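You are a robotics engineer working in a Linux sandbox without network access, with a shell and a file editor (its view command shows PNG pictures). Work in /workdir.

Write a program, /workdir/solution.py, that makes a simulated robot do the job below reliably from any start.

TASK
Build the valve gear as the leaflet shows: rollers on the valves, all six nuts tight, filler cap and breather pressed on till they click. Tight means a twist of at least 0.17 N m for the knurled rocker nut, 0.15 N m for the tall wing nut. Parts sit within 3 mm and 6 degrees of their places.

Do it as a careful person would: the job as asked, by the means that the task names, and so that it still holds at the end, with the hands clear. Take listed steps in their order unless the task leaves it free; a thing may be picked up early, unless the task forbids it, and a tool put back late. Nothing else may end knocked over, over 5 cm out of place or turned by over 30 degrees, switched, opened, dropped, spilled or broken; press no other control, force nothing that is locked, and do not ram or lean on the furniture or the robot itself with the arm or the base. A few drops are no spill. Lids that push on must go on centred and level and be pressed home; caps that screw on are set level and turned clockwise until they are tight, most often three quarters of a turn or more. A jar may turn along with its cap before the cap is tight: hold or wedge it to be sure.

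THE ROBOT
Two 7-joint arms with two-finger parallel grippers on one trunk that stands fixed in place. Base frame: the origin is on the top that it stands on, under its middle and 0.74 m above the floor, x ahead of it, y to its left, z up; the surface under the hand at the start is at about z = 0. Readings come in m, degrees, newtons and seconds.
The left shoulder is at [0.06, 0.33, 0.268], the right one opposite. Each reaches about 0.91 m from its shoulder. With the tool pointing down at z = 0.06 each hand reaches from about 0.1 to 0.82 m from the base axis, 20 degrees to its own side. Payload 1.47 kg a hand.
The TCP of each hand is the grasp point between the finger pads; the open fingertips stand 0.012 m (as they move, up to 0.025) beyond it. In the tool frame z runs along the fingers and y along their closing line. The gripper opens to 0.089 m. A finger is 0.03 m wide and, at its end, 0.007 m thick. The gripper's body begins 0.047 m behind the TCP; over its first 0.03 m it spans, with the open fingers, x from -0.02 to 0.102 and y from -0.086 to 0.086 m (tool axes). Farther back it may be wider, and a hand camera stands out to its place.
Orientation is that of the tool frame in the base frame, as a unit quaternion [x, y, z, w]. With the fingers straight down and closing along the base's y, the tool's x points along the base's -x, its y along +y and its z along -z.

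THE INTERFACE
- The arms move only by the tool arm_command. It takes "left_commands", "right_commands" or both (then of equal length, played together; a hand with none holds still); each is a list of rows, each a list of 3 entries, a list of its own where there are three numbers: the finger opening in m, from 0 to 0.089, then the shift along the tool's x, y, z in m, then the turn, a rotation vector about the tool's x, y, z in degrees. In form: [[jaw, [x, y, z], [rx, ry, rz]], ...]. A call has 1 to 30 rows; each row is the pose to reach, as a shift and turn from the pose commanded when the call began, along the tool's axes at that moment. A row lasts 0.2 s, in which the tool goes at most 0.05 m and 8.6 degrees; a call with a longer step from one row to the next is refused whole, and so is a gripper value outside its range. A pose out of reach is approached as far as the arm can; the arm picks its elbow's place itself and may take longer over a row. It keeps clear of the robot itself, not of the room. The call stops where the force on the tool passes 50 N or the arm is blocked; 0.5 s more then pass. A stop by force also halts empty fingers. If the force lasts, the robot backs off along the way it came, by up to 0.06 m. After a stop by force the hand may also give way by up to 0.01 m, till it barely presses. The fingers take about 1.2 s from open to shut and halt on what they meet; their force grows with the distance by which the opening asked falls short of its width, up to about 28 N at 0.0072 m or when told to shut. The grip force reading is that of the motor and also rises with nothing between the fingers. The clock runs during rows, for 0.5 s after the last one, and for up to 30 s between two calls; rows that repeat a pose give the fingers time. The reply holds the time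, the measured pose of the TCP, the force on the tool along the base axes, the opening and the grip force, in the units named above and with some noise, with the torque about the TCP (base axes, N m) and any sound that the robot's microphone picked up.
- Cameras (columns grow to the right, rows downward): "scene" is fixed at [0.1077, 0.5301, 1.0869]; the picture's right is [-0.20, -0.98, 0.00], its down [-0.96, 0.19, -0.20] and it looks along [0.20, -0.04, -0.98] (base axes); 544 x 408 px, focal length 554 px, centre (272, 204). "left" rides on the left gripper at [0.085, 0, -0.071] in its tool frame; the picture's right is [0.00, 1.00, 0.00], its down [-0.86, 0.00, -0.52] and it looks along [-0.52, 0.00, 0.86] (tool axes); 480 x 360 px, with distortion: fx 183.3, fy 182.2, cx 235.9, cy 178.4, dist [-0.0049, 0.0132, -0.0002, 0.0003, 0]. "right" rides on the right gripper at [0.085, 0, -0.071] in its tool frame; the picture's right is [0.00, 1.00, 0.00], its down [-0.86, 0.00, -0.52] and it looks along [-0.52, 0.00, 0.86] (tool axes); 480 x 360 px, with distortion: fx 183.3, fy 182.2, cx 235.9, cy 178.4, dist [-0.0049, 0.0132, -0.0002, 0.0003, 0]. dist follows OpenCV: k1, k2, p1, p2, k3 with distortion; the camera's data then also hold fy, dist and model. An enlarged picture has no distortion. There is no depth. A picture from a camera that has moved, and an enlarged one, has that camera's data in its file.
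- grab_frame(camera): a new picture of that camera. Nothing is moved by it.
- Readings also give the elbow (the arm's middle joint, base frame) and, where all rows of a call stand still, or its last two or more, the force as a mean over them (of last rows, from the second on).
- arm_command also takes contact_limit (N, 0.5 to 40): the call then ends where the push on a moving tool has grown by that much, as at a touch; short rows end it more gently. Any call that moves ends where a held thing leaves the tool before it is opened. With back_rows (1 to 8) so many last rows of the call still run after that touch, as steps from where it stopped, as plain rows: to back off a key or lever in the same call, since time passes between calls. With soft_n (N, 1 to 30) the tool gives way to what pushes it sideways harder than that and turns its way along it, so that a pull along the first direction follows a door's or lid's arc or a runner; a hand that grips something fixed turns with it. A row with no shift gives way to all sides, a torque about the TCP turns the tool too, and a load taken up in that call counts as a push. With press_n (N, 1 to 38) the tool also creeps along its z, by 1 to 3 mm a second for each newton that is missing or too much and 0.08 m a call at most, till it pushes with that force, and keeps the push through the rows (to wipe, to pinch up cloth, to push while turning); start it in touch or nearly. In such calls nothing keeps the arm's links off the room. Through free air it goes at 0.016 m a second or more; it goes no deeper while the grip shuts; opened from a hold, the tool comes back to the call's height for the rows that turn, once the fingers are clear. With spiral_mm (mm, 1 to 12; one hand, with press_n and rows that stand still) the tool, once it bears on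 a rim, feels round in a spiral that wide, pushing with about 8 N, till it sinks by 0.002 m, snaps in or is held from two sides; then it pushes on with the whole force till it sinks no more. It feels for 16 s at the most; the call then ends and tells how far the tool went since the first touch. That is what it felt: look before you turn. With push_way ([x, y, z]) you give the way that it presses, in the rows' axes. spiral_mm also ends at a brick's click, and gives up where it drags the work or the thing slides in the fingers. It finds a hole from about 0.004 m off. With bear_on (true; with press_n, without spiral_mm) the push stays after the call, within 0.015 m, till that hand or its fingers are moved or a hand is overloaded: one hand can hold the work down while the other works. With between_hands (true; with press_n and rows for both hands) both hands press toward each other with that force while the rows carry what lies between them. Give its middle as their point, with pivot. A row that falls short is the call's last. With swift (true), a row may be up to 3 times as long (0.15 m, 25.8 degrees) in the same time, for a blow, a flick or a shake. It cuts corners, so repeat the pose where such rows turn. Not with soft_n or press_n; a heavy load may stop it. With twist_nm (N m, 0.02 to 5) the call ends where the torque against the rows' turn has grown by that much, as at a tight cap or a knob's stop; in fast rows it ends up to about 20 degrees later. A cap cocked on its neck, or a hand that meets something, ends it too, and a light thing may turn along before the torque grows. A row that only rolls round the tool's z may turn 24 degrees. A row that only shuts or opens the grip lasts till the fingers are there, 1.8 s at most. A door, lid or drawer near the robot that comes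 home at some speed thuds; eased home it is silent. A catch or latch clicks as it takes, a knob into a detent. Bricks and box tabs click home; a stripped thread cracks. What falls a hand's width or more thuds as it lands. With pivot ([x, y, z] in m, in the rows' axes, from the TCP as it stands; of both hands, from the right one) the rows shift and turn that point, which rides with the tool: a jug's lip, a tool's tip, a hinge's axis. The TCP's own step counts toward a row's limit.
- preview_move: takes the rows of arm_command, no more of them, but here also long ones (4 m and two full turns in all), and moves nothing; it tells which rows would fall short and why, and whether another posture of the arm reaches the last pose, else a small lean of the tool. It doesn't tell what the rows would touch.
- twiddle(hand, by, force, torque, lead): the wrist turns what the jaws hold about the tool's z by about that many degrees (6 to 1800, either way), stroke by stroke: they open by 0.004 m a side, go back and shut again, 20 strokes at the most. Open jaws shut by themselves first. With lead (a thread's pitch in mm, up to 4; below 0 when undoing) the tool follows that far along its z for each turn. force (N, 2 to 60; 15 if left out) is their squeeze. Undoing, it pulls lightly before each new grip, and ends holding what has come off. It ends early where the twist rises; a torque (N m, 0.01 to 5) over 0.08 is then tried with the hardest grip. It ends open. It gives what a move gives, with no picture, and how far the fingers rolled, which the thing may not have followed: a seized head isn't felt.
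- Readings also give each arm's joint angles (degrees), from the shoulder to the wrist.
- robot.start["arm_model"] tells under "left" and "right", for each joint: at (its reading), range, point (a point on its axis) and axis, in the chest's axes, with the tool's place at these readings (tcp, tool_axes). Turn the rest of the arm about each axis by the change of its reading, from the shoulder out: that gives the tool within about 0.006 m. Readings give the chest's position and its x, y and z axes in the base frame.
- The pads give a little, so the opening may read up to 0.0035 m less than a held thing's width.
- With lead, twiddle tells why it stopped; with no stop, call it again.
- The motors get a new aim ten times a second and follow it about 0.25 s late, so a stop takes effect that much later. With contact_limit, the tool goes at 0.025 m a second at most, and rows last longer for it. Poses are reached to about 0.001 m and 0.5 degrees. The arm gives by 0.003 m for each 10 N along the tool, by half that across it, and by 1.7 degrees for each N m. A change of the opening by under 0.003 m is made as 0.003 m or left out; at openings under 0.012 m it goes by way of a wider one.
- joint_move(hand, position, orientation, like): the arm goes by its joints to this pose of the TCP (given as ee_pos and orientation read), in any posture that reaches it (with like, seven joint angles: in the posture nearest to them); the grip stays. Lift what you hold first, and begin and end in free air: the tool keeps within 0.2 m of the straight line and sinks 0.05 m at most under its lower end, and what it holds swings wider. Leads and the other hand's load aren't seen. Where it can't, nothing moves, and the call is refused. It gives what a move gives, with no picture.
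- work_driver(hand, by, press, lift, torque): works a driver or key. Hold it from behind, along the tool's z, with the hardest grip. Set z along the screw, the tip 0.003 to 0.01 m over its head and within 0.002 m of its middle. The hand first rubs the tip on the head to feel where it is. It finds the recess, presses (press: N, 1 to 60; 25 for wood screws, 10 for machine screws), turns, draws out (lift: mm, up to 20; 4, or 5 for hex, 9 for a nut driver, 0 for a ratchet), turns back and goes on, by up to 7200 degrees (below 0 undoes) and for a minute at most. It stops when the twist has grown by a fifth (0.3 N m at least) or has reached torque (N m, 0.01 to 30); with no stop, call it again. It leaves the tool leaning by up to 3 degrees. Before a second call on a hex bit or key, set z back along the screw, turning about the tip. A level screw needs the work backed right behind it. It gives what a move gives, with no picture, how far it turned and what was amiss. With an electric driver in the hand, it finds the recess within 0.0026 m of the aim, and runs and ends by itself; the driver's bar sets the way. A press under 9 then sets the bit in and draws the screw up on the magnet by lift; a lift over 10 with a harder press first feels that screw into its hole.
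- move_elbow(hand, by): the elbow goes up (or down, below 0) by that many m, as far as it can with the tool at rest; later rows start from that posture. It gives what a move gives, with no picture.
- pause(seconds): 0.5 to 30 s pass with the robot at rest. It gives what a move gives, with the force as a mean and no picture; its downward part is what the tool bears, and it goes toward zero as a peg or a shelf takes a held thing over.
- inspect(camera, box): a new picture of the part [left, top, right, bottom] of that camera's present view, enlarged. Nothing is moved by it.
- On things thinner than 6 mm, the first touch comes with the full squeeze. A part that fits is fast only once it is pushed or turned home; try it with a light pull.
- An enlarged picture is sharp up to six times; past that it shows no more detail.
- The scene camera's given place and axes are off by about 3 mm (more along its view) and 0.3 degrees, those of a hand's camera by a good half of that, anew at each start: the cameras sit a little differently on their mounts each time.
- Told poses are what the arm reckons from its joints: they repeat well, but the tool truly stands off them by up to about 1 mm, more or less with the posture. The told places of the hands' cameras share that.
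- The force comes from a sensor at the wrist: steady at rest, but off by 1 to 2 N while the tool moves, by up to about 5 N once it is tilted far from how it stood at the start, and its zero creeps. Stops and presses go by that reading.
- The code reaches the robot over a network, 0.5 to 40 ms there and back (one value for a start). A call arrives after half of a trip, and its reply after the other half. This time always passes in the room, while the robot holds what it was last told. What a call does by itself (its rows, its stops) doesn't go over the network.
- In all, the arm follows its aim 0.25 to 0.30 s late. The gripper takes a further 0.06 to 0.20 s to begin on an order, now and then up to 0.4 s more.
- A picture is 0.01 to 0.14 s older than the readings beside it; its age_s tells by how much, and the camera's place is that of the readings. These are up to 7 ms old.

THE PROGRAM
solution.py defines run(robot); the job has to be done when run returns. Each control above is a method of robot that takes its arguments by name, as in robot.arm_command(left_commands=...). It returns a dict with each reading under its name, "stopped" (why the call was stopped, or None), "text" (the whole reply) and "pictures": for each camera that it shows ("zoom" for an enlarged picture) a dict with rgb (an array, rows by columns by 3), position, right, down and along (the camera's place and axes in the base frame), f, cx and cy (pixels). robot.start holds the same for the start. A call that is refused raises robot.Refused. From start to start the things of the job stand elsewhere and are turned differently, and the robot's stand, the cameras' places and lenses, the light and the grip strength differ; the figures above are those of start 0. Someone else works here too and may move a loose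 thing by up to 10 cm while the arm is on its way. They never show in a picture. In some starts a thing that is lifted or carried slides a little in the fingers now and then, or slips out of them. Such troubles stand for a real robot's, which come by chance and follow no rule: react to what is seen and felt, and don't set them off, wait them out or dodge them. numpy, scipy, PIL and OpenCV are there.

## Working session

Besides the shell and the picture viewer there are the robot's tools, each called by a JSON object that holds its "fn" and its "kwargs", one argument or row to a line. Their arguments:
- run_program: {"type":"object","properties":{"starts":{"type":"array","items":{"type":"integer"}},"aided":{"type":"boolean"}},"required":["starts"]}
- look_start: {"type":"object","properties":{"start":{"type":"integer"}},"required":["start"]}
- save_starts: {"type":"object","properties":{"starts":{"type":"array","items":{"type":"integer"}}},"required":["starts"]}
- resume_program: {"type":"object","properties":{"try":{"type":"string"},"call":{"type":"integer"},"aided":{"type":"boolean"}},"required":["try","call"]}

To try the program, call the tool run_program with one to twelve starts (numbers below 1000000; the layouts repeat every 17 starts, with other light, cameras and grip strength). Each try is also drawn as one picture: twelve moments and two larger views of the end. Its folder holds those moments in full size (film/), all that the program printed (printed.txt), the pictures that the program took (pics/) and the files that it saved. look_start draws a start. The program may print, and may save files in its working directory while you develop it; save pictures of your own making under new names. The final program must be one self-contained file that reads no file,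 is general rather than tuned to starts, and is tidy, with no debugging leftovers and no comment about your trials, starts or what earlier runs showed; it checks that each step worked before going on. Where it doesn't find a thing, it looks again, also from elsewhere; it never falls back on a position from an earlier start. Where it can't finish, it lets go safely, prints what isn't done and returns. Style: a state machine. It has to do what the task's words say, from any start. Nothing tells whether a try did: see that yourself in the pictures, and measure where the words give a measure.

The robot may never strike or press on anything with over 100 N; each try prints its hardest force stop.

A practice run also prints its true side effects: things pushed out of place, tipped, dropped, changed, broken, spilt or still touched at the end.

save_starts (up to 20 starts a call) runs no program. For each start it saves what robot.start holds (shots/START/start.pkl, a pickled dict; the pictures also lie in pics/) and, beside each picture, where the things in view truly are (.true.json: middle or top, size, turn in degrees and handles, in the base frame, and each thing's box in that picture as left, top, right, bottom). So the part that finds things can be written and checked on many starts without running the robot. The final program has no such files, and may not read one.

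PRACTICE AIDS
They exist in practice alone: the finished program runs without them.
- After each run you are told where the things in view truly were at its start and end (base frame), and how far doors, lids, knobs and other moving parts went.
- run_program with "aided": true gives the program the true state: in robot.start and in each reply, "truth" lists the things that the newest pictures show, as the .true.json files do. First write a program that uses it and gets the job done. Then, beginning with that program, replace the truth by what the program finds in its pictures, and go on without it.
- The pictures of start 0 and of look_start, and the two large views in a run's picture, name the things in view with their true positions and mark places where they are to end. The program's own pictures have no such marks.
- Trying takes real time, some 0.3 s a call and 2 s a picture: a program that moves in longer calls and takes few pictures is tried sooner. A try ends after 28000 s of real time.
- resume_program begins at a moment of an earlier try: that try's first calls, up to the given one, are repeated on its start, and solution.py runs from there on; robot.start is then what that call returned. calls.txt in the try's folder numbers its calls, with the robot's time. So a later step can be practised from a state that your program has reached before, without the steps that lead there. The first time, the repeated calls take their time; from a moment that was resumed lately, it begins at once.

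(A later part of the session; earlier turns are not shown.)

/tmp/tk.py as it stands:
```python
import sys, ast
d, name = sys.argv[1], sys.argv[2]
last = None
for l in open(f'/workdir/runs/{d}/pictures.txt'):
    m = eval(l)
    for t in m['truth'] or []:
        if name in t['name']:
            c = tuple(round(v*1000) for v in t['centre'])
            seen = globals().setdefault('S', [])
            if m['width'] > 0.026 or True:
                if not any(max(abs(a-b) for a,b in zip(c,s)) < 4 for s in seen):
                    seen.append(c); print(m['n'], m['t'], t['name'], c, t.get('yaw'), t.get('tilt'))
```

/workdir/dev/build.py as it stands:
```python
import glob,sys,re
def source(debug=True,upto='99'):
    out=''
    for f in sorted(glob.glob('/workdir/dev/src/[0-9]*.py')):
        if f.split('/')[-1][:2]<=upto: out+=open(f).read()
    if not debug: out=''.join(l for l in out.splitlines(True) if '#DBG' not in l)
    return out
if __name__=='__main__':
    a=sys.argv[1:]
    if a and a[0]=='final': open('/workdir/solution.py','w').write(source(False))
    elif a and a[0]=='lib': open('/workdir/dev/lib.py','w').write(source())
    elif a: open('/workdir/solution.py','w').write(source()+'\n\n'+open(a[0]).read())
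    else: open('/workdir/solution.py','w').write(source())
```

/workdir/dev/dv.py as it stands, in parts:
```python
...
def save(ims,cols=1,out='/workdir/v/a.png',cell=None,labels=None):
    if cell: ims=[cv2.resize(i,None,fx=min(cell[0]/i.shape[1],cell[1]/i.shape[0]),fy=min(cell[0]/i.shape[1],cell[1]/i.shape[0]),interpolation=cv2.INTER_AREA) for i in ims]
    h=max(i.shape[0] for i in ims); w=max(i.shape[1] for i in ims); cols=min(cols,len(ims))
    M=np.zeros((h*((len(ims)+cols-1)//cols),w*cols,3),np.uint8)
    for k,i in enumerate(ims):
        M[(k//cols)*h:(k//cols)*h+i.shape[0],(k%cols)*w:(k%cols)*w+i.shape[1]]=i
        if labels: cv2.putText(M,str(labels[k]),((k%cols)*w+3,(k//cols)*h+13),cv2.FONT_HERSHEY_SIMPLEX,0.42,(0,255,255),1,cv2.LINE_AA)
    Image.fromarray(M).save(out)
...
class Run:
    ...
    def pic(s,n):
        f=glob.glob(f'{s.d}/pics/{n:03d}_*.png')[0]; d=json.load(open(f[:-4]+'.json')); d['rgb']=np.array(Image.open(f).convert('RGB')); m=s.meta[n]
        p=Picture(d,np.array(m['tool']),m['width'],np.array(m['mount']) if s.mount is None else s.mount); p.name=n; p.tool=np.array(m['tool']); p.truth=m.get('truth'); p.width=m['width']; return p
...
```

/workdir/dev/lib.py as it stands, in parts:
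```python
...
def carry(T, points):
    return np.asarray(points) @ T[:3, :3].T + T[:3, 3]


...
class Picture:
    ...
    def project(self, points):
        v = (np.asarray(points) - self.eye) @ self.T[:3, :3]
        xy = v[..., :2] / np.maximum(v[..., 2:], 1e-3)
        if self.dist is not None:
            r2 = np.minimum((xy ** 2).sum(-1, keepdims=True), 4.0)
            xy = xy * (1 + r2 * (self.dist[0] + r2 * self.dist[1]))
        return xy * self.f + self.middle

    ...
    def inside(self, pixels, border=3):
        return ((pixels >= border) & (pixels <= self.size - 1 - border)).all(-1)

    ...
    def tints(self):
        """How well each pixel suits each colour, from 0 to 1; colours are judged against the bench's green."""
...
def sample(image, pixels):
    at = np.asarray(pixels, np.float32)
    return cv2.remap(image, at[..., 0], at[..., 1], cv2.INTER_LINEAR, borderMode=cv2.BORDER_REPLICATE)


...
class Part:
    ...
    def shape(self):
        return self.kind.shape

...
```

```bash
cd /workdir; sed -n '474,660p' runs/025_start78/log.txt | grep -v "swing\|^known\|true \|hold \|head <\|lowered\|pre-grasp\|gripped\|preview\|view failed" | cut -c1-150 | grep -v "MEASURE\|PLAN\|CHOOSE\|FASTEN\|CHECK\|IDENTIFY\| FIT \| PICK " | head -60; python3 /tmp/tk.py 025_start78 "rocker arm" | awk '$7+0>780 || $6+0>780' | head
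```

```text
1181 cpu347 RECOVER 13 rocker
  holding 0.0  (369.0,832.4,84.4) yaw -174.0 tilt 0.2v
  examined rocker [699, 702] <(375.5,830.9,7.9) yaw -7.4 tilt 83.3 m101 e0.30 t0.69> from (369.2,832.8,0.2) yaw -174.2 tilt 0.1
   recognised [699, 702] 50 filler cap <(385.5,847.0,12.9) yaw -3.1 tilt 78.6v m122 e0.45 t0.74> r cap:122 ocker:118 d nut:54 ather:82
1189 cpu355 SEARCH 13 
   recognised [705] 27 knurled nut <(217.8,683.2,0.1) yaw 1.4 tilt 5.2 m33 e0.68 t0.96> d nut:33
   recognised [708] 27 filler cap <(369.4,188.4,1.3) yaw 0.2 tilt 10.6 m-0 e0.24 t0.51> r cap:-0
   recognised [709] 27 knurled nut <(230.6,334.6,24.9) yaw 1.6 tilt 21.5 m32 e0.22 t1.00> d nut:32
   recognised [710] 27 knurled nut <(212.6,686.4,8.6) yaw 31.2 tilt 31.2 m76 e0.51 t0.98> d nut:76
   recognised [732] 53 breather <(319.3,347.0,26.7) yaw 0.3 tilt 29.7 m56 e0.12 t0.95> ather:56 d nut:35 ocker:30
   recognised [733] 27 knurled nut <(353.7,652.5,13.3) yaw 94.2 tilt 70.7v m61 e0.52 t0.98> d nut:61
  examined knurled nut [751, 753] <(353.1,655.1,17.4) yaw 83.5 tilt 84.2v m79 e0.41 t0.83> from (353.7,652.5,13.3) yaw 179.5 tilt 70.7v
   recognised [751, 753] 50 breather <(357.3,660.4,-1.3) yaw 14.4 tilt 18.3 m118 e0.23 t0.81> ather:118 d nut:80 ocker:20
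1292 cpu375 SEARCH 13 
   recognised [758] 27 knurled nut <(218.6,681.5,2.7) yaw 6.5 tilt 2.1 m85 e0.82 t0.80> d nut:85
   recognised [761] 68 breather <(311.1,331.7,24.2) yaw 4.1 tilt 17.8 m52 e0.11 t0.94> ather:52 ocker:43
   recognised [767] 27 knurled nut <(216.0,685.4,4.2) yaw -0.9 tilt 4.4 m103 e0.72 t0.94> d nut:103
   recognised [772] 27 knurled nut <(219.4,685.3,1.0) yaw -11.7 tilt 8.5 m71 e0.73 t0.94> d nut:71
   recognised [773] 27 knurled nut <(451.6,673.3,23.3) yaw 1.0 tilt 34.1v m20 e0.55 t0.96> d nut:20
  examined rocker [783, 785] <(145.4,498.9,17.4) yaw -88.5 tilt 4.8v m545 e0.71 t0.96> from (146.0,499.3,16.9) yaw -88.3 tilt 4.8v
  third view 787 <(145.4,499.1,17.6) yaw -88.3 tilt 4.8v m763 e0.70 t0.94>
  plan move (144.6,514.0,30.3) yaw 90.5 tilt 38.3v G (-13.9,0.0,-13.4) yaw 180.0 tilt 33.7 w 0.020399999999999998 open 0.032 14.1
1409 cpu432 LAY_DOWN 13 rocker
  laid (142.0,541.6,23.9) yaw -93.0 tilt 60.7v [0.  0.1 0.8]
  examined rocker [807, 809] <(163.7,543.1,19.9) yaw 89.2 tilt 0.2v m283 e0.46 t0.77> from (140.7,542.4,10.2) yaw -87.6 tilt 90.0v
   recognised [807, 809] 50 rocker <(165.0,543.5,16.8) yaw -93.1 tilt 4.8v m555 e0.75 t0.91> ocker:555 r cap:68
  third view 811 <(165.0,543.6,17.0) yaw -93.0 tilt 4.6v m818 e0.72 t0.91>
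  plan move (153.5,544.5,28.1) yaw 3.8 tilt 56.8v G (0.5,11.4,-10.2) yaw -90.0 tilt 56.2 w 0.06 open 0.07200000000000001 18.3
1457 cpu440 LAY_DOWN 13 rocker
  laid (154.1,550.7,12.7) yaw -30.0 tilt 77.9v [-0.2 -0.2  0.9]
  examined rocker [833, 835] <(156.1,553.9,9.4) yaw -29.8 tilt 89.9 m427 e0.65 t0.92> from (154.2,550.8,10.2) yaw -30.0 tilt 90.0
  third view 837 <(156.2,554.0,9.9) yaw -29.8 tilt 89.8 m643 e0.64 t0.92>
  plan move (147.9,538.4,24.3) yaw -119.9 tilt 11.1v G (0.5,14.0,17.7) yaw -90.0 tilt 78.7v w 0.06 open 0.07200000000000001 8.8
1512 cpu445 LAY_DOWN 13 rocker
TROUBLE LAY_DOWN the arm fell short by 0.000 m: stopped in row 20 (left hand): the held thing left the tool; the commanded pose is now the measured on
1518 cpu445 RECOVER 13 rocker
  holding 0.0  (130.9,552.9,67.5) yaw 0.1 tilt 54.9v
  examined rocker [858, 860] <(144.3,557.1,12.0) yaw -20.7 tilt 86.3v m-166 e0.02 t0.34> from (156.2,553.8,10.0) yaw -29.8 tilt 89.8
   recognised [858, 860] 50 knurled nut <(144.6,556.2,20.3) yaw -31.6 tilt 83.8v m-111 e0.02 t0.00> d nut:-111 ocker:-165
1526 cpu451 SEARCH 13 
   recognised [863] 32 rocker <(91.7,615.9,15.9) yaw 14.1 tilt 8.5v m211 e0.72 t0.84> ocker:211 d nut:-14 ather:1 r cap:-8
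   recognised [864] 35 rocker <(92.0,616.3,15.0) yaw 14.1 tilt 7.3v m103 e0.69 t0.00> ocker:103 d nut:-21 ather:-20 r cap:-2
   recognised [865] 27 knurled nut <(213.3,680.1,1.1) yaw 6.5 tilt 5.8 m52 e0.75 t0.82> d nut:52
   recognised [874] 27 knurled nut <(218.6,682.1,20.3) yaw -9.5 tilt 4.3v m71 e0.49 t0.94> d nut:71
   recognised [875] 27 knurled nut <(448.6,486.5,3.1) yaw -2.9 tilt 20.1 m-30 e0.33 t0.01> d nut:-30
   recognised [878] 60 breather <(314.1,334.8,23.1) yaw 6.3 tilt 5.8 m48 e0.12 t0.86> ocker:35 ather:48
1600 cpu462 SEARCH 13 
   recognised [897] 27 knurled nut <(216.6,677.7,4.3) yaw 5.1 tilt 3.6 m95 e0.67 t0.95> d nut:95
   recognised [900] 84 rocker <(293.7,364.7,30.1) yaw -8.6 tilt 11.5v m77 e0.41 t0.49> ocker:77 ather:47 d nut:31
   recognised [911] 27 knurled nut <(218.4,689.2,4.1) yaw -6.7 tilt 2.1 m87 e0.59 t0.96> d nut:87
   recognised [912] 27 knurled nut <(302.0,763.3,8.9) yaw -2.8 tilt 42.9 m18 e0.37 t0.61> d nut:18
   recognised [922] 27 knurled nut <(216.7,681.3,15.9) yaw -1.1 tilt 5.2v m45 e0.60 t0.95> d nut:45
   recognised [936] 27 knurled nut <(218.3,679.7,2.2) yaw 8.1 tilt 4.9 m65 e0.63 t1.00> d nut:65
  examined rocker [938, 943] <(294.8,349.7,13.5) yaw 162.5 tilt 81.3v m37 e0.31 t0.53> from (293.7,364.7,30.1) yaw -8.6 tilt 11.5v
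   recognised [938, 943] 50 breather <(274.4,342.6,21.7) yaw -3.8 tilt 0.0 m62 e0.07 t0.85> ocker:46 d nut:58 ather:62
  examined rocker [945, 947] <(91.5,615.9,17.5) yaw 14.2 tilt 4.6v m484 e0.67 t0.97> from (91.7,615.9,15.9) yaw 14.1 tilt 8.5v
  third view 949 <(91.5,615.9,17.7) yaw 14.1 tilt 4.4v m785 e0.69 t0.96>
  examined knurled nut [951, 953] <(149.8,652.1,0.6) yaw 4.1 tilt 0.1 m156 e0.77 t0.64> from (150.1,653.0,0.0) yaw -0.3 tilt 0.0
  examined knurled nut [955, 957] <(85.3,667.8,-0.4) yaw -11.0 tilt 0.4 m161 e0.73 t0.73> from (85.3,667.6,3.1) yaw -2.8 tilt 0.9
  plan move (90.8,615.7,26.9) yaw -165.9 tilt 4.4v G (0.0,0.0,-9.0) yaw 180.0 tilt 0.0 w 0.020399999999999998 open 0.032 13.3
8 12.8 rocker arm (369, 833, 10) 96.0 0
8 12.8 rocker arm (116, 781, 10) 77.0 0
```

```bash
cd /workdir; cat > /tmp/w.py <<'E'
from dv import *
ims=[]
xs,ys=np.arange(0.5,-0.45,-0.002),np.arange(0.5,-0.5,-0.002)
P=np.stack(np.meshgrid(xs,ys,indexing='ij'),-1); P=np.dstack([P,np.zeros(P.shape[:2])])
for name in ('025_start78','025_start70','025_start77','025_start84'):
    r=Run(name); acc=np.zeros(P.shape[:2]); cnt=acc.copy(); k=0
    for n in r.meta:
        m=r.meta[n]
        if m['width']>0.031 or m['width']<0.029 or m['tool'][2][3]<0.17: continue
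        p=r.pic(n); px=p.project(carry(r.H,P.reshape(-1,3))); ok=p.inside(px)&((carry(r.H,P.reshape(-1,3))-p.eye)@p.T[:3,2]>0.05)
        g=sample(p.tints['green'],px.reshape(*P.shape[:2],2)); ok=ok.reshape(acc.shape)
        acc+=g*ok; cnt+=ok; k+=1
        if k>45: break
    g=acc/np.maximum(cnt,1); im=np.dstack([g*255]*3).astype(np.uint8); im[cnt==0]=(0,0,90)
    row=g[(xs<0.2)&(xs>-0.1)].mean(0); col=g[:,(ys<0.3)&(ys>-0.1)].mean(1)
    print(name,k,'left',ys[np.argmax(row>0.2)].round(3),'front',xs[::-1][np.argmax(col[::-1]>0.2)].round(3))
    ims.append(im)
save(ims,4,cell=(380,380))
E
./py /tmp/w.py
```

```text
025_start78 46 left 0.358 front -0.344
025_start70 46 left 0.356 front -0.344
025_start77 46 left 0.358 front -0.344
025_start84 46 left 0.358 front -0.344
```

View /workdir/v/a.png

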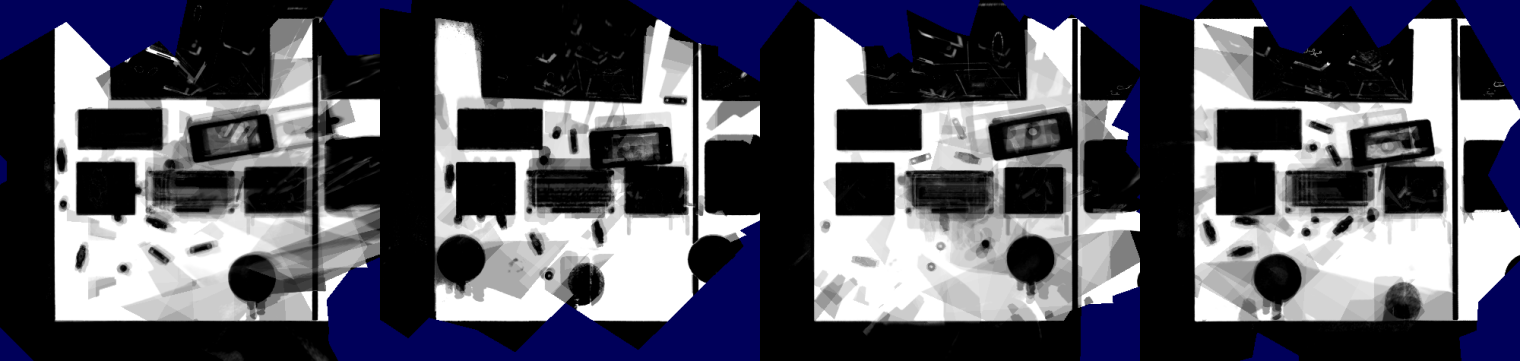

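```bash
cd /workdir; cp -r dev/src dev/src_025; sed -n 120,253p dev/src/40_vision.py; grep -n "likenesses\|nearest_likeness\|\.eye for\|unlike" dev/src/*.py | cut -c1-150; cat dev/ed.py
```

```text
BENCH_GREEN = np.float32([-0.03, 0.31, 4.7])


def ramp(value, zero, one):
    return np.clip((value - zero) / (one - zero), 0, 1)


def sample(image, pixels):
    at = np.asarray(pixels, np.float32)
    return cv2.remap(image, at[..., 0], at[..., 1], cv2.INTER_LINEAR, borderMode=cv2.BORDER_REPLICATE)


# ---------------------------------------------------------------- fitting a shape to pictures

def edge_equations(picture, shape, T, others, tolerance):
    """Normal equations for a small move of the shape about its centre."""
    centre = carry(T, shape.centre)
    points, pixels, normals = picture.outline(shape, T, others)
    if len(points) < 6:
        return np.zeros((6, 6)), np.zeros(6)
    scale = picture.scale(centre)
    offsets, weights = picture.edges_across(pixels, normals, max(tolerance * scale, 0.9))
    slope = np.stack([((picture.project(points + 1e-5 * a) - pixels) * normals).sum(1) for a in (X, Y, Z)], 1) / 1e-5
    J = np.hstack([slope, np.cross(points - centre, slope)])
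    noise = max(0.5, 0.2 * MM * scale) ** 2 * max(1.0, len(points) / 40)
    return (J.T * weights) @ J / noise, (J.T * weights) @ offsets / noise


def stiffness(slack, axes=np.eye(3)):
    """The weight of a belief that a pose is right to within slack (3 lengths in mm, 3 angles) along some axes."""
    B = np.kron(np.eye(2), axes[:3, :3])
    return B @ np.diag(1 / np.append(np.array(slack[:3]) * MM, np.radians(slack[3:])) ** 2) @ B.T


def difference(T, start, shape):
    return np.append(carry(T, shape.centre) - carry(start, shape.centre), np.radians(spin_of(T @ inverse(start))))


def refine(pictures, shape, T, belief, others=None, prior=None, tolerances=(1.5, 1.0, 0.7, 0.5, 0.35, 0.35)):
    """Moves the shape from T till its edges lie on those in the pictures, looking ever less far (mm) for them."""
    prior = T if prior is None else prior
    for tolerance in tolerances:
        A, b = (sum(v) for v in zip(*(edge_equations(p, shape, T, others, tolerance * MM) for p in pictures)))
        T = nudge(T, np.linalg.solve(A + belief, b - belief @ difference(T, prior, shape)), carry(T, shape.centre))
    return T


def box_of_shifts(reach, step, axes=np.eye(3)):
    """A grid of shifts out to reach (three lengths, mm) along some axes."""
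    ranges = [np.arange(-int(r / step), int(r / step) + 1) * step * MM for r in reach]
    return np.stack(np.meshgrid(*ranges), -1).reshape(-1, 3) @ axes[:3, :3].T


STAY = np.zeros((1, 3))


def edge_lengths(pixels, normals, every, width):
    """The length of edge (pixels) that every so many points stand for; edges that coincide are counted once."""
    at = (pixels / width).astype(np.float32)
    ways = np.column_stack([normals[:, 0] ** 2 - normals[:, 1] ** 2, 2 * normals[:, 0] * normals[:, 1]]).astype(np.float32)
    apart = (at[::every] ** 2).sum(1)[:, None] + (at ** 2).sum(1) - 2 * at[::every] @ at.T
    crowd = (np.maximum(0, 1 - apart) * np.maximum(0, ways[::every] @ ways.T)).sum(1)
    return every * width * 4 / 3 / crowd, ways[::every]


def edge_scores(picture, shape, T, shifts, blur, others):
    """For each shift of the shape, the length of its edges that lie on the picture's; and the length in view."""
    centre = carry(T, shape.centre)
    _, pixels, normals = picture.outline(shape, T, others)
    if not len(pixels):
        return np.zeros(len(shifts)), 0
    every, scale = max(1, len(pixels) // 140), picture.scale(centre)
    lengths, ways = edge_lengths(pixels, normals, every, max(1.4 * shape.step, 1.6 * blur) * scale)
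    moves = picture.project(centre + shifts) - picture.project(centre)
    found = sample(picture.spread_ridges(blur * scale), moves[:, None] + pixels[::every])
    return found.reshape(len(shifts), -1) @ (ways * lengths[:, None]).ravel() / scale, lengths.sum() / scale


def edges_found(picture, shape, T, others):
    """The length of the shape's edges that lie closely on the picture's, and the length in view."""
    _, pixels, normals = picture.outline(shape, T, others)
    if not len(pixels):
        return 0.0, 0.0
    scale = picture.scale(carry(T, shape.centre))
    lengths = edge_lengths(pixels, normals, 1, 1.4 * shape.step * scale)[0] / scale
    return picture.edges_across(pixels, normals, max(0.9, 0.5 * MM * scale))[1] @ lengths, lengths.sum()


def tint_scores(picture, shape, T, shifts, others):
    """For each shift of the shape, the area of its skin that has the right colour; and the area in view."""
    centre = carry(T, shape.centre)
    points, colours, weights = shape.skin_seen(T, picture.eye, picture.blockers(others))
    pixels = picture.project(points)
    weights = weights * picture.inside(pixels) * (1.4 * shape.step) ** 2
    every = max(1, len(points) // (100 if len(shifts) > 1 else 2000))
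    moves, scores = picture.project(centre + shifts) - picture.project(centre), np.zeros(len(shifts))
    for colour in set(colours[::every]):
        which = np.nonzero(colours[::every] == colour)[0] * every
        scores += sample(picture.tints[colour], moves[:, None] + pixels[which]) @ weights[which]
    return scores * weights.sum() / max(weights[::every].sum(), 1e-12), weights.sum()


def merit(edges, length, tint, area):
    """How much a shape explains of a picture, in millimetres of edge."""
    return (edges - 0.25 * length) / MM + 0.25 * (tint - 0.5 * area) / MM ** 2


def merits(pictures, shape, T, shifts, blur, others):
    return sum(merit(*edge_scores(p, shape, T, shifts, blur * MM, others), *tint_scores(p, shape, T, shifts, others))
               for p in pictures)


def slide(pictures, shape, T, shifts, blur, others=None):
    """T moved by whichever of the shifts suits the edges best."""
    scores = sum(edge_scores(p, shape, T, shifts, blur * MM, others)[0] for p in pictures)
    return pose(shifts[np.argmax(scores)]) @ T


def calibrate(pictures, station):
    """Fits the head's pose and the error in the camera's mounting to pictures of the head from several sides."""
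    prior = shift(*station[:2, 3]) @ turn(Z, yaw_of(station))
    A, b = np.zeros((12, 12)), np.zeros(12)
    A[:6, :6], A[6:, 6:] = stiffness((50, 50, 0.5, 0.15, 0.15, 5)), stiffness((1.7, 1.7, 1.7, 0.2, 0.2, 0.2))
    for picture in pictures:
        T = slide([picture], HEAD, station, box_of_shifts((7, 7, 0), 1), 1.2)
        T = refine([picture], HEAD, T, stiffness((5, 5, 3, 0.3, 0.3, 1)))
        measured = edge_equations(picture, HEAD, T, None, 0.4 * MM)[0]
        weight = np.linalg.inv(np.linalg.inv(measured + np.eye(6)) + np.linalg.inv(stiffness((0.6,) * 3 + (0.1,) * 3)))
        R, arm = picture.told[:3, :3], carry(T, HEAD.centre) - picture.eye
        J = np.hstack([np.eye(6), -np.block([[R, np.cross(R.T, arm).T], [np.zeros((3, 3)), R]])])
        A, b = A + J.T @ weight @ J, b + J.T @ weight @ difference(T, prior, HEAD)
        say('  head view', picture.name, show(T))  #DBG
    answer = np.linalg.solve(A, b)
    return nudge(prior, answer[:6], carry(prior, HEAD.centre)), nudge(pose(), answer[6:], np.zeros(3))
dev/src/55_moves.py:224:    def look(self, points, distance, margin, unlike=(), yaw=None, opening=None, at=None):
dev/src/55_moves.py:225:        """Takes the camera to where it sees the points from above, but unlike earlier pictures, and takes one."""
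dev/src/55_moves.py:232:                2.5 * max(0.0, 1 - angle(sight, middle - p.eye) / 33) for p in unlike)
dev/src/60_plan.py:40:def likenesses(kind, T):
dev/src/60_plan.py:53:def nearest_likeness(kind, target, T):
dev/src/60_plan.py:63:    seat = nearest_likeness(kind, seat, T)
dev/src/60_plan.py:204:    tools, stances = shift(z=kind.fall) @ np.array(likenesses(kind, seat)) @ G, {}
dev/src/70_job.py:344:            seat = nearest_likeness(kind, seat, part.T)
dev/src/70_job.py:353:            seat = nearest_likeness(kind, head.T @ self.steps[0][1], part.T)
dev/src/70_job.py:446:        seat, others = nearest_likeness(kind, self.seat, part.T), self.bench.solids(part)
dev/src/70_job.py:499:        for T in (self.origin, nearest_likeness(part.kind, self.seat, part.T) if part.kind is self.kind else self.origin):
def edit(p,*pairs):
    p='/workdir/dev/src/'+p; s=open(p).read()
    for a,b in pairs:
        assert s.count(a)==1,(p,a,s.count(a)); s=s.replace(a,b)
    open(p,'w').write(s)
def between(p,start,end,new):
    p='/workdir/dev/src/'+p; s=open(p).read()
    assert s.count(start)==1,(p,start,s.count(start))
    i=s.index(start); j=s.index(end,i+1) if end else len(s)
    open(p,'w').write(s[:i]+new+s[j:])
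```

```bash
cd /workdir; wc -l dev/src/*; cat dev/src/10_math.py dev/src/15_dbg.py dev/src/20_shapes.py
```

```text
   100 dev/src/10_math.py
    39 dev/src/15_dbg.py
   226 dev/src/20_shapes.py
   185 dev/src/30_tables.py
   253 dev/src/40_vision.py
   165 dev/src/45_bench.py
   243 dev/src/47_search.py
   137 dev/src/50_arm.py
   252 dev/src/55_moves.py
   241 dev/src/60_plan.py
   518 dev/src/70_job.py
  2359 total
"""Builds the valve gear shown on the leaflet.

The hand camera finds every part by fitting its known shape to the edges in the pictures.
A state machine takes the parts in the leaflet's order through: find, pick, fit, fasten, check.
Lengths are in metres and angles in degrees, except in the tables of shapes (millimetres).
"""
import os; os.environ['OPENBLAS_NUM_THREADS'] = '1'  #DBG
import itertools
from collections import Counter
from contextlib import suppress
from dataclasses import dataclass, field
from enum import Enum, auto
from functools import cached_property, lru_cache

import cv2
import numpy as np
from scipy.spatial.transform import Rotation

cv2.setNumThreads(1)
MM = 0.001
X, Y, Z = np.eye(3)


# ---------------------------------------------------------------- poses (4 x 4 matrices)

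def pose(place=(0, 0, 0), axes=None):
    T = np.eye(4)
    T[:3, 3] = place
    if axes is not None:
        T[:3, :3] = axes
    return T


def spin(vector):
    """The rotation matrix of a rotation vector in degrees."""
    return Rotation.from_rotvec(vector, degrees=True).as_matrix()


def spin_of(axes):
    return Rotation.from_matrix(axes[:3, :3]).as_rotvec(degrees=True)


def turn(axis, degrees):
    return pose(axes=spin(axis * degrees))


def shift(x=0.0, y=0.0, z=0.0):
    return pose((x, y, z))


def inverse(T):
    return pose(-T[:3, :3].T @ T[:3, 3], T[:3, :3].T)


def carry(T, points):
    return np.asarray(points) @ T[:3, :3].T + T[:3, 3]


def carry_all(poses, points):
    return points @ poses[:, :3, :3].transpose(0, 2, 1) + poses[:, None, :3, 3]


def columns(points):
    """Points as columns of x, y, z and 1."""
    return np.insert(points, 3, 1, axis=1).T.astype(np.float32)


def nudge(T, step, about):
    """T after a shift step[:3] and a turn step[3:] (radians) about a point."""
    R = Rotation.from_rotvec(step[3:]).as_matrix()
    return pose(about + step[:3] - R @ about, R) @ T


def unit(v):
    return v / np.maximum(np.linalg.norm(v, axis=-1, keepdims=True), 1e-12)


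def span(a, b=0.0):
    return float(np.linalg.norm(np.subtract(a, b)))


def wrap(degrees):
    return (degrees + 180) % 360 - 180


def yaw_of(T):
    return float(np.degrees(np.arctan2(T[1, 0], T[0, 0])))


def angle(a, b):
    return float(np.degrees(np.arccos(np.clip(unit(a) @ unit(b), -1, 1))))


def tilt_of(T):
    return angle(T[:3, 2], Z)


def tool_down(yaw, pitch=0.0):
    """The tool pointing down with its camera towards yaw; a positive pitch lifts the camera's side."""
    return turn(Z, yaw) @ turn(Y, -pitch) @ turn(X, 180)
import time as _time, os as _os, pickle as _pickle  #DBG
_T0 = _time.time()  #DBG
def say(*a): print(*a, file=open('log.txt', 'a'))  #DBG
def show(T): return f'({T[0,3]*1e3:.1f},{T[1,3]*1e3:.1f},{T[2,3]*1e3:.1f}) yaw {yaw_of(T):.1f} tilt {min(tilt_of(T), 180 - tilt_of(T)):.1f}{"v" if tilt_of(T) > 90 else ""}'  #DBG
def trace(arm, rows, options): open('trace.txt', 'a').write(f"{arm.reply['t']:.1f} {_time.time()-_T0:.0f} {arm.side[0]} n{len(rows)} {options or ''} {show(arm.T)} w{arm.width} F{arm.force.tolist()} T{arm.reply[arm.side+'_torque']} q{np.round(arm.q).astype(int).tolist()} " + ' | '.join(l[:300] for l in arm.reply['text'].split('\n') if not l.startswith(('left', 'right', 'chest', 't:'))) + '\n')  #DBG
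def note_picture(arm, p, reply):  #DBG
    p.name = int(max((f.split('_')[0] for f in _os.listdir('pics')), key=int))  #DBG
    p.truth = reply.get('truth')  #DBG
    open('pictures.txt', 'a').write(repr(dict(n=p.name, t=arm.reply['t'], tool=arm.T.round(5).tolist(), width=arm.width, mount=arm.mount.round(5).tolist(), truth=p.truth)) + '\n')  #DBG
class _Pack(_pickle.Pickler):  #DBG
    def persistent_id(s, o):  #DBG
        if isinstance(o, Kind): return ('kind', LEAFLET_ORDER.index(o))  #DBG
        if isinstance(o, State): return ('state', o.name)  #DBG
        if isinstance(o, Picture): return ('eye', o.T.tolist())  #DBG
        if o is s.robot: return ('robot', 0)  #DBG
        if o is s.shape: return ('shape', 0)  #DBG
    def reducer_override(s, o):  #DBG
        if isinstance(o, type) and o.__name__ in globals() and globals()[o.__name__] is o and o.__module__ == Kind.__module__: return eval, (o.__name__,)  #DBG
        return NotImplemented  #DBG
class _Unpack(_pickle.Unpickler):  #DBG
    def persistent_load(s, i):  #DBG
        if i[0] == 'eye': p = Picture.__new__(Picture); p.T = np.array(i[1]); return p  #DBG
        return LEAFLET_ORDER[i[1]] if i[0] == 'kind' else State[i[1]] if i[0] == 'state' else s.robot if i[0] == 'robot' else Bench(s.feet).robot  #DBG
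    def find_class(s, m, n): return (lambda name: globals()[name]) if n == 'eval' else super().find_class(m, n)  #DBG
def checkpoint(job, state):  #DBG
    import io, zlib; f = io.BytesIO(); p = _Pack(f); p.robot, p.shape = job.arm.robot, job.bench.robot  #DBG
    keep = [(a, a.reply, a.lens) for a in (job.arm, job.idle_arm)]  #DBG
    for a, r, l in keep: a.reply, a.lens = {k: v for k, v in r.items() if k not in ('pictures', 'arm_model', 'truth')}, dict(l, rgb=np.zeros((360, 480, 0), np.uint8))  #DBG
    p.dump((job, state))  #DBG
    for a, r, l in keep: a.reply, a.lens = r, l  #DBG
    _pickle.dump(dict(t=job.arm.reply['t'], state=state.name, steps=len(job.steps), feet=job.bench.feet, blob=zlib.compress(f.getvalue())), open('states.pkl', 'ab'))  #DBG
def restore(d, robot=None):  #DBG
    import io, zlib; u = _Unpack(io.BytesIO(zlib.decompress(d['blob']))); u.robot, u.feet = robot, d['feet']  #DBG
    return u.load()  #DBG
def true_of(picture, part):  #DBG
    c = [t for t in picture.truth or [] if part.kind.name.split()[-1] in t['name'].split() and ('guide' in t['name']) == ('guide' in part.kind.name) and ('nut' in t['name']) == ('nut' in part.kind.name)]  #DBG
    if not c: return ''  #DBG
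    t = min(c, key=lambda t: span(t['centre'], part.centre))  #DBG
    return f"{((np.array(t['centre']) - part.centre) / MM).round(1)} yaw {wrap(t['yaw'] + 90 - yaw_of(part.T)):.0f} tilt {t.get('tilt')}/{tilt_of(part.T):.1f}"  #DBG


# ---------------------------------------------------------------- solids and shapes

@dataclass
class Solid:
    """A rounded rectangle drawn out along its own z; a cylinder when the rounding is full."""
    T: np.ndarray
    half: np.ndarray
    radius: float
    colour: str


def block(xs, ys, zs, colour, radius=0.0):
    ends = np.array([xs, ys, zs], float) * MM
    return Solid(pose(ends.mean(1)), np.abs(ends[:, 1] - ends[:, 0]) / 2, radius * MM, colour)


def slab(x, y, length, width, zs, colour, radius=0.0):
    return block((x - length / 2, x + length / 2), (y - width / 2, y + width / 2), zs, colour, radius)


def drum(x, y, diameter, zs, colour):
    return slab(x, y, diameter, diameter, zs, colour, diameter / 2)


def moved(T, solid):
    return Solid(T @ solid.T, solid.half, solid.radius, solid.colour)


class Solids:
    """Many solids as arrays, for distances and lines of sight."""

    def __init__(self, frames, half, radius, opaque):
        self.frames, self.half, self.radius, self.opaque = frames, half, radius, opaque

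    @staticmethod
    def of(solids):
        return Solids(np.array([s.T for s in solids]).reshape(-1, 4, 4),
                      np.array([s.half for s in solids]).reshape(-1, 3),
                      np.array([s.radius for s in solids]), np.array([s.colour != "clear" for s in solids], bool))

    def __add__(self, other):
        return Solids(*(np.concatenate([getattr(self, k), getattr(other, k)])
                        for k in ("frames", "half", "radius", "opaque")))

    def __getitem__(self, which):
        return Solids(self.frames[which], self.half[which], self.radius[which], self.opaque[which])

    def __len__(self):
        return len(self.radius)

    def at(self, T):
        return Solids(T @ self.frames, self.half, self.radius, self.opaque)

    def local(self, points):
        return (points[None] - self.frames[:, None, :3, 3]) @ self.frames[:, :3, :3]

    def distances(self, points):
        """Signed distance from each solid (rows) to each point (columns)."""
        q = np.abs(self.local(points)) - self.half[:, None]
        r = self.radius[:, None]
        u, v, w = q[..., 0] + r, q[..., 1] + r, q[..., 2]
        flat = np.hypot(np.maximum(u, 0), np.maximum(v, 0)) + np.minimum(np.maximum(u, v), 0) - r
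        return np.hypot(np.maximum(flat, 0), np.maximum(w, 0)) + np.minimum(np.maximum(flat, w), 0)

    def distance(self, points):
        if not len(self):
            return np.full(len(points), np.inf)
        return self.distances(points).min(0)

    def hulls(self, grown=0.0):
        """For each solid, 24 points whose convex hull it fills."""
        ring = np.array([spin(Z * a) @ X for a in range(15, 360, 30)]) / np.cos(np.radians(15))
        half, radius = self.half[:, None], self.radius[:, None, None]
        rim, end = np.sign(ring) * (half - radius) + (radius + grown) * ring, (half + grown) * Z
        return carry_all(self.frames, np.concatenate([rim + end, rim - end], 1))

    def hide(self, points, eye, own=None):
        """Which points are hidden from the eye; own[i] is a solid that does not count for point i."""
        if not len(self) or not len(points):
            return np.zeros(len(points), bool)
        middle = self.frames[:, :3, 3] - eye
        rays = unit(points - eye)
        along = middle @ rays.T
        close = (middle ** 2).sum(1)[:, None] - along ** 2 < (self.half ** 2).sum(1)[:, None]
        s, p = np.nonzero(close & self.opaque[:, None])
        if own is not None:
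            s, p = s[own[p] != s], p[own[p] != s]
        axes = self.frames[s, :3, :3]
        start = np.einsum("ni,nij->nj", points[p] - self.frames[s, :3, 3], axes)
        way = np.einsum("ni,nij->nj", eye - points[p], axes) + 1e-12
        is_round = self.radius[s] > 0.99 * self.half[s, :2].max(1)
        half = self.half[s] - 0.2 * MM - np.outer(np.where(is_round, 0, 0.2 * self.radius[s]), (1, 1, 0))
        a, b = (-half - start) / way, (half - start) / way
        enter, leave = np.maximum(np.minimum(a, b).max(1), 0), np.minimum(np.maximum(a, b).min(1), 1)
        t = np.clip(-(start * way)[:, :2].sum(1) / (way[:, :2] ** 2).sum(1), enter, leave)
        off_axis = np.linalg.norm((start + t[:, None] * way)[:, :2], axis=1)
        hit = (enter < leave) & (~is_round | (off_axis < half[:, 0]))
        return np.bincount(p[hit], minlength=len(points)) > 0


def outline(solid, step):
    """Points round a solid's cross-section, about a step apart, and the outward normals there."""
    a, b = solid.half[:2] - solid.radius
    points, normals = [], []
    for k, (sx, sy) in enumerate(((1, 1), (-1, 1), (-1, -1), (1, -1))):
        n = int(np.ceil(np.pi / 2 * solid.radius / step))
        for t in (k + (np.arange(n) + 0.5) / max(n, 1)) * np.pi / 2:
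            normals.append(np.array([np.cos(t), np.sin(t), 0]))
            points.append(np.array([sx * a, sy * b, 0]) + solid.radius * normals[-1])
        normal = np.round(spin(Z * 90 * (k + 1)) @ X)
        length = 2 * (b if k % 2 else a)
        n = int(round(length / step))
        for t in (np.arange(n) + 0.5) / max(n, 1):
            normals.append(normal)
            points.append(np.array([sx * a, sy * b, 0]) + solid.radius * normal + t * length * np.cross(Z, normal))
    return np.array(points), np.array(normals)


def spread(half, step):
    n = max(1, int(round(2 * half / step)))
    return ((np.arange(n) + 0.5) / n * 2 - 1) * half


class Shape:
    """Solids and the rims of their holes, sampled into edge points and skin points.

    holes: (x, y, z, diameter, +1 or -1 for the way that the face looks), in millimetres.
    """

    def __init__(self, solids, holes=(), step=1.5):
        self.list, self.solids, self.step = solids, Solids.of(solids), step * MM
        self.holes = np.array(holes, float).reshape(-1, 5) * (MM, MM, MM, MM, 1)

    @cached_property
    def edges(self):
        """Rows of: point, tangent, the normals of the two faces that meet there, is-smooth, solid's index."""
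        rows = []

        def add(T, point, tangent, one, other, smooth, index):
            parts = np.broadcast_arrays(point, tangent, one, other)
            rows.append(np.column_stack([carry(T, parts[0])] + [v @ T[:3, :3].T for v in parts[1:]]
                                        + [np.tile((smooth, index), (len(parts[0]), 1))]))

        for i, s in enumerate(self.list):
            if s.colour == "clear":
                continue
            points, normals = outline(s, self.step)
            for side in (-1, 1):
                add(s.T, points + side * s.half[2] * Z, np.cross(Z, normals), normals, side * Z, 0, i)
            heights = np.outer(spread(s.half[2], self.step), Z)
            facet = 10 if s.radius else 90
            for t in np.arange(facet / 2, 360, facet):
                normal, one, other = (spin(Z * (t + d)) @ X for d in (0, -facet / 2, facet / 2))
                foot = np.sign(normal) * (s.half - s.radius) + s.radius * normal
                add(s.T, foot * (1, 1, 0) + heights, Z, one, other, s.radius > 0, i)
        for x, y, z, diameter, side in self.holes:
            points, normals = outline(drum(0, 0, diameter / MM, (0, 0), ""), 0.4 * self.step)
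            add(shift(x, y, z), points, np.cross(Z, normals), side * Z, side * Z, 0, -1)
        rows = np.vstack(rows)
        point, one, other = rows[:, :3], rows[:, 6:9], rows[:, 9:12]
        buried = self.solids.distance(point) < -0.1 * MM
        flush = np.zeros(len(rows), bool)
        for a, b in ((one, other), (other, one)):
            flush |= ((self.solids.distance(point + 0.2 * MM * (a - b)) < 0) & (rows[:, 13] >= 0)
                      & (self.solids.distance(point + 0.2 * MM * (a + b)) > 0) & (rows[:, 12] == 0)
                      & (self.solids.distance(point + 0.2 * MM * (b - a)) > 0))
        return rows[~buried & ~flush]

    @cached_property
    def skin(self):
        """Points on the outer surface, their normals, colours and solids' indices."""
        points, normals, owners = [], [], []
        step = 1.4 * self.step
        for i, s in enumerate(self.list):
            rim, out = outline(s, step)
            grid = np.array([(x, y, 0) for x in spread(s.half[0], step) for y in spread(s.half[1], step)])
            grid = grid[self.solids[[i]].distance(carry(s.T, grid)) < 0]
            faces = [(rim + z * Z, out) for z in spread(s.half[2], step)]
            faces += [(grid + side * s.half[2] * Z, np.tile(side * Z, (len(grid), 1))) for side in (-1, 1)]
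            for p, n in faces:
                points.append(carry(s.T, p))
                normals.append(n @ s.T[:3, :3].T)
                owners.append(np.full(len(p), i))
        points, normals, owners = np.vstack(points), np.vstack(normals), np.concatenate(owners)
        keep = self.solids.distance(points + 0.2 * MM * normals) > 0
        for x, y, z, diameter, _ in self.holes:
            keep &= (np.hypot(points[:, 0] - x, points[:, 1] - y) > diameter / 2) | (abs(points[:, 2] - z) > 0.1 * MM)
        colours = np.array([s.colour for s in self.list])[owners]
        return points[keep], normals[keep], colours[keep], owners[keep]

    @cached_property
    def cloud(self):
        """Points all over the surface, corners included, for collision checks."""
        return np.vstack([self.skin[0], self.edges[self.edges[:, 12] == 0, :3]])

    @cached_property
    def centre(self):
        return (self.cloud.min(0) + self.cloud.max(0)) / 2

    @cached_property
    def reach(self):
        return float(np.linalg.norm(self.cloud - self.centre, axis=1).max())

    def edges_seen(self, T, eye, others=None):
        """Points and tangents of the edges that an eye sees when the shape is at T."""
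        e, own_eye = self.edges, carry(inverse(T), eye)
        sight = own_eye - e[:, :3]
        one, other = (e[:, 6:9] * sight).sum(1) > 0, (e[:, 9:12] * sight).sum(1) > 0
        e = e[np.where(e[:, 12] > 0, one != other, one | other)]
        e = e[~self.solids.hide(e[:, :3], own_eye, e[:, 13])]
        points, tangents = carry(T, e[:, :3]), e[:, 3:6] @ T[:3, :3].T
        seen = ~others.hide(points, eye) if others is not None else slice(None)
        return points[seen], tangents[seen]

    def skin_seen(self, T, eye, others=None):
        """Points, colours and weights (the share of their area that faces the eye) of the skin in view."""
        points, normals, colours, owners = self.skin
        own_eye = carry(inverse(T), eye)
        facing = (normals * unit(own_eye - points)).sum(1)
        seen = np.nonzero((facing > 0.15) & (colours != "clear"))[0]
        seen = seen[~self.solids.hide(points[seen], own_eye, owners[seen])]
        if others is not None:
            seen = seen[~others.hide(carry(T, points[seen]), eye)]
        return carry(T, points[seen]), colours[seen], facing[seen]
```

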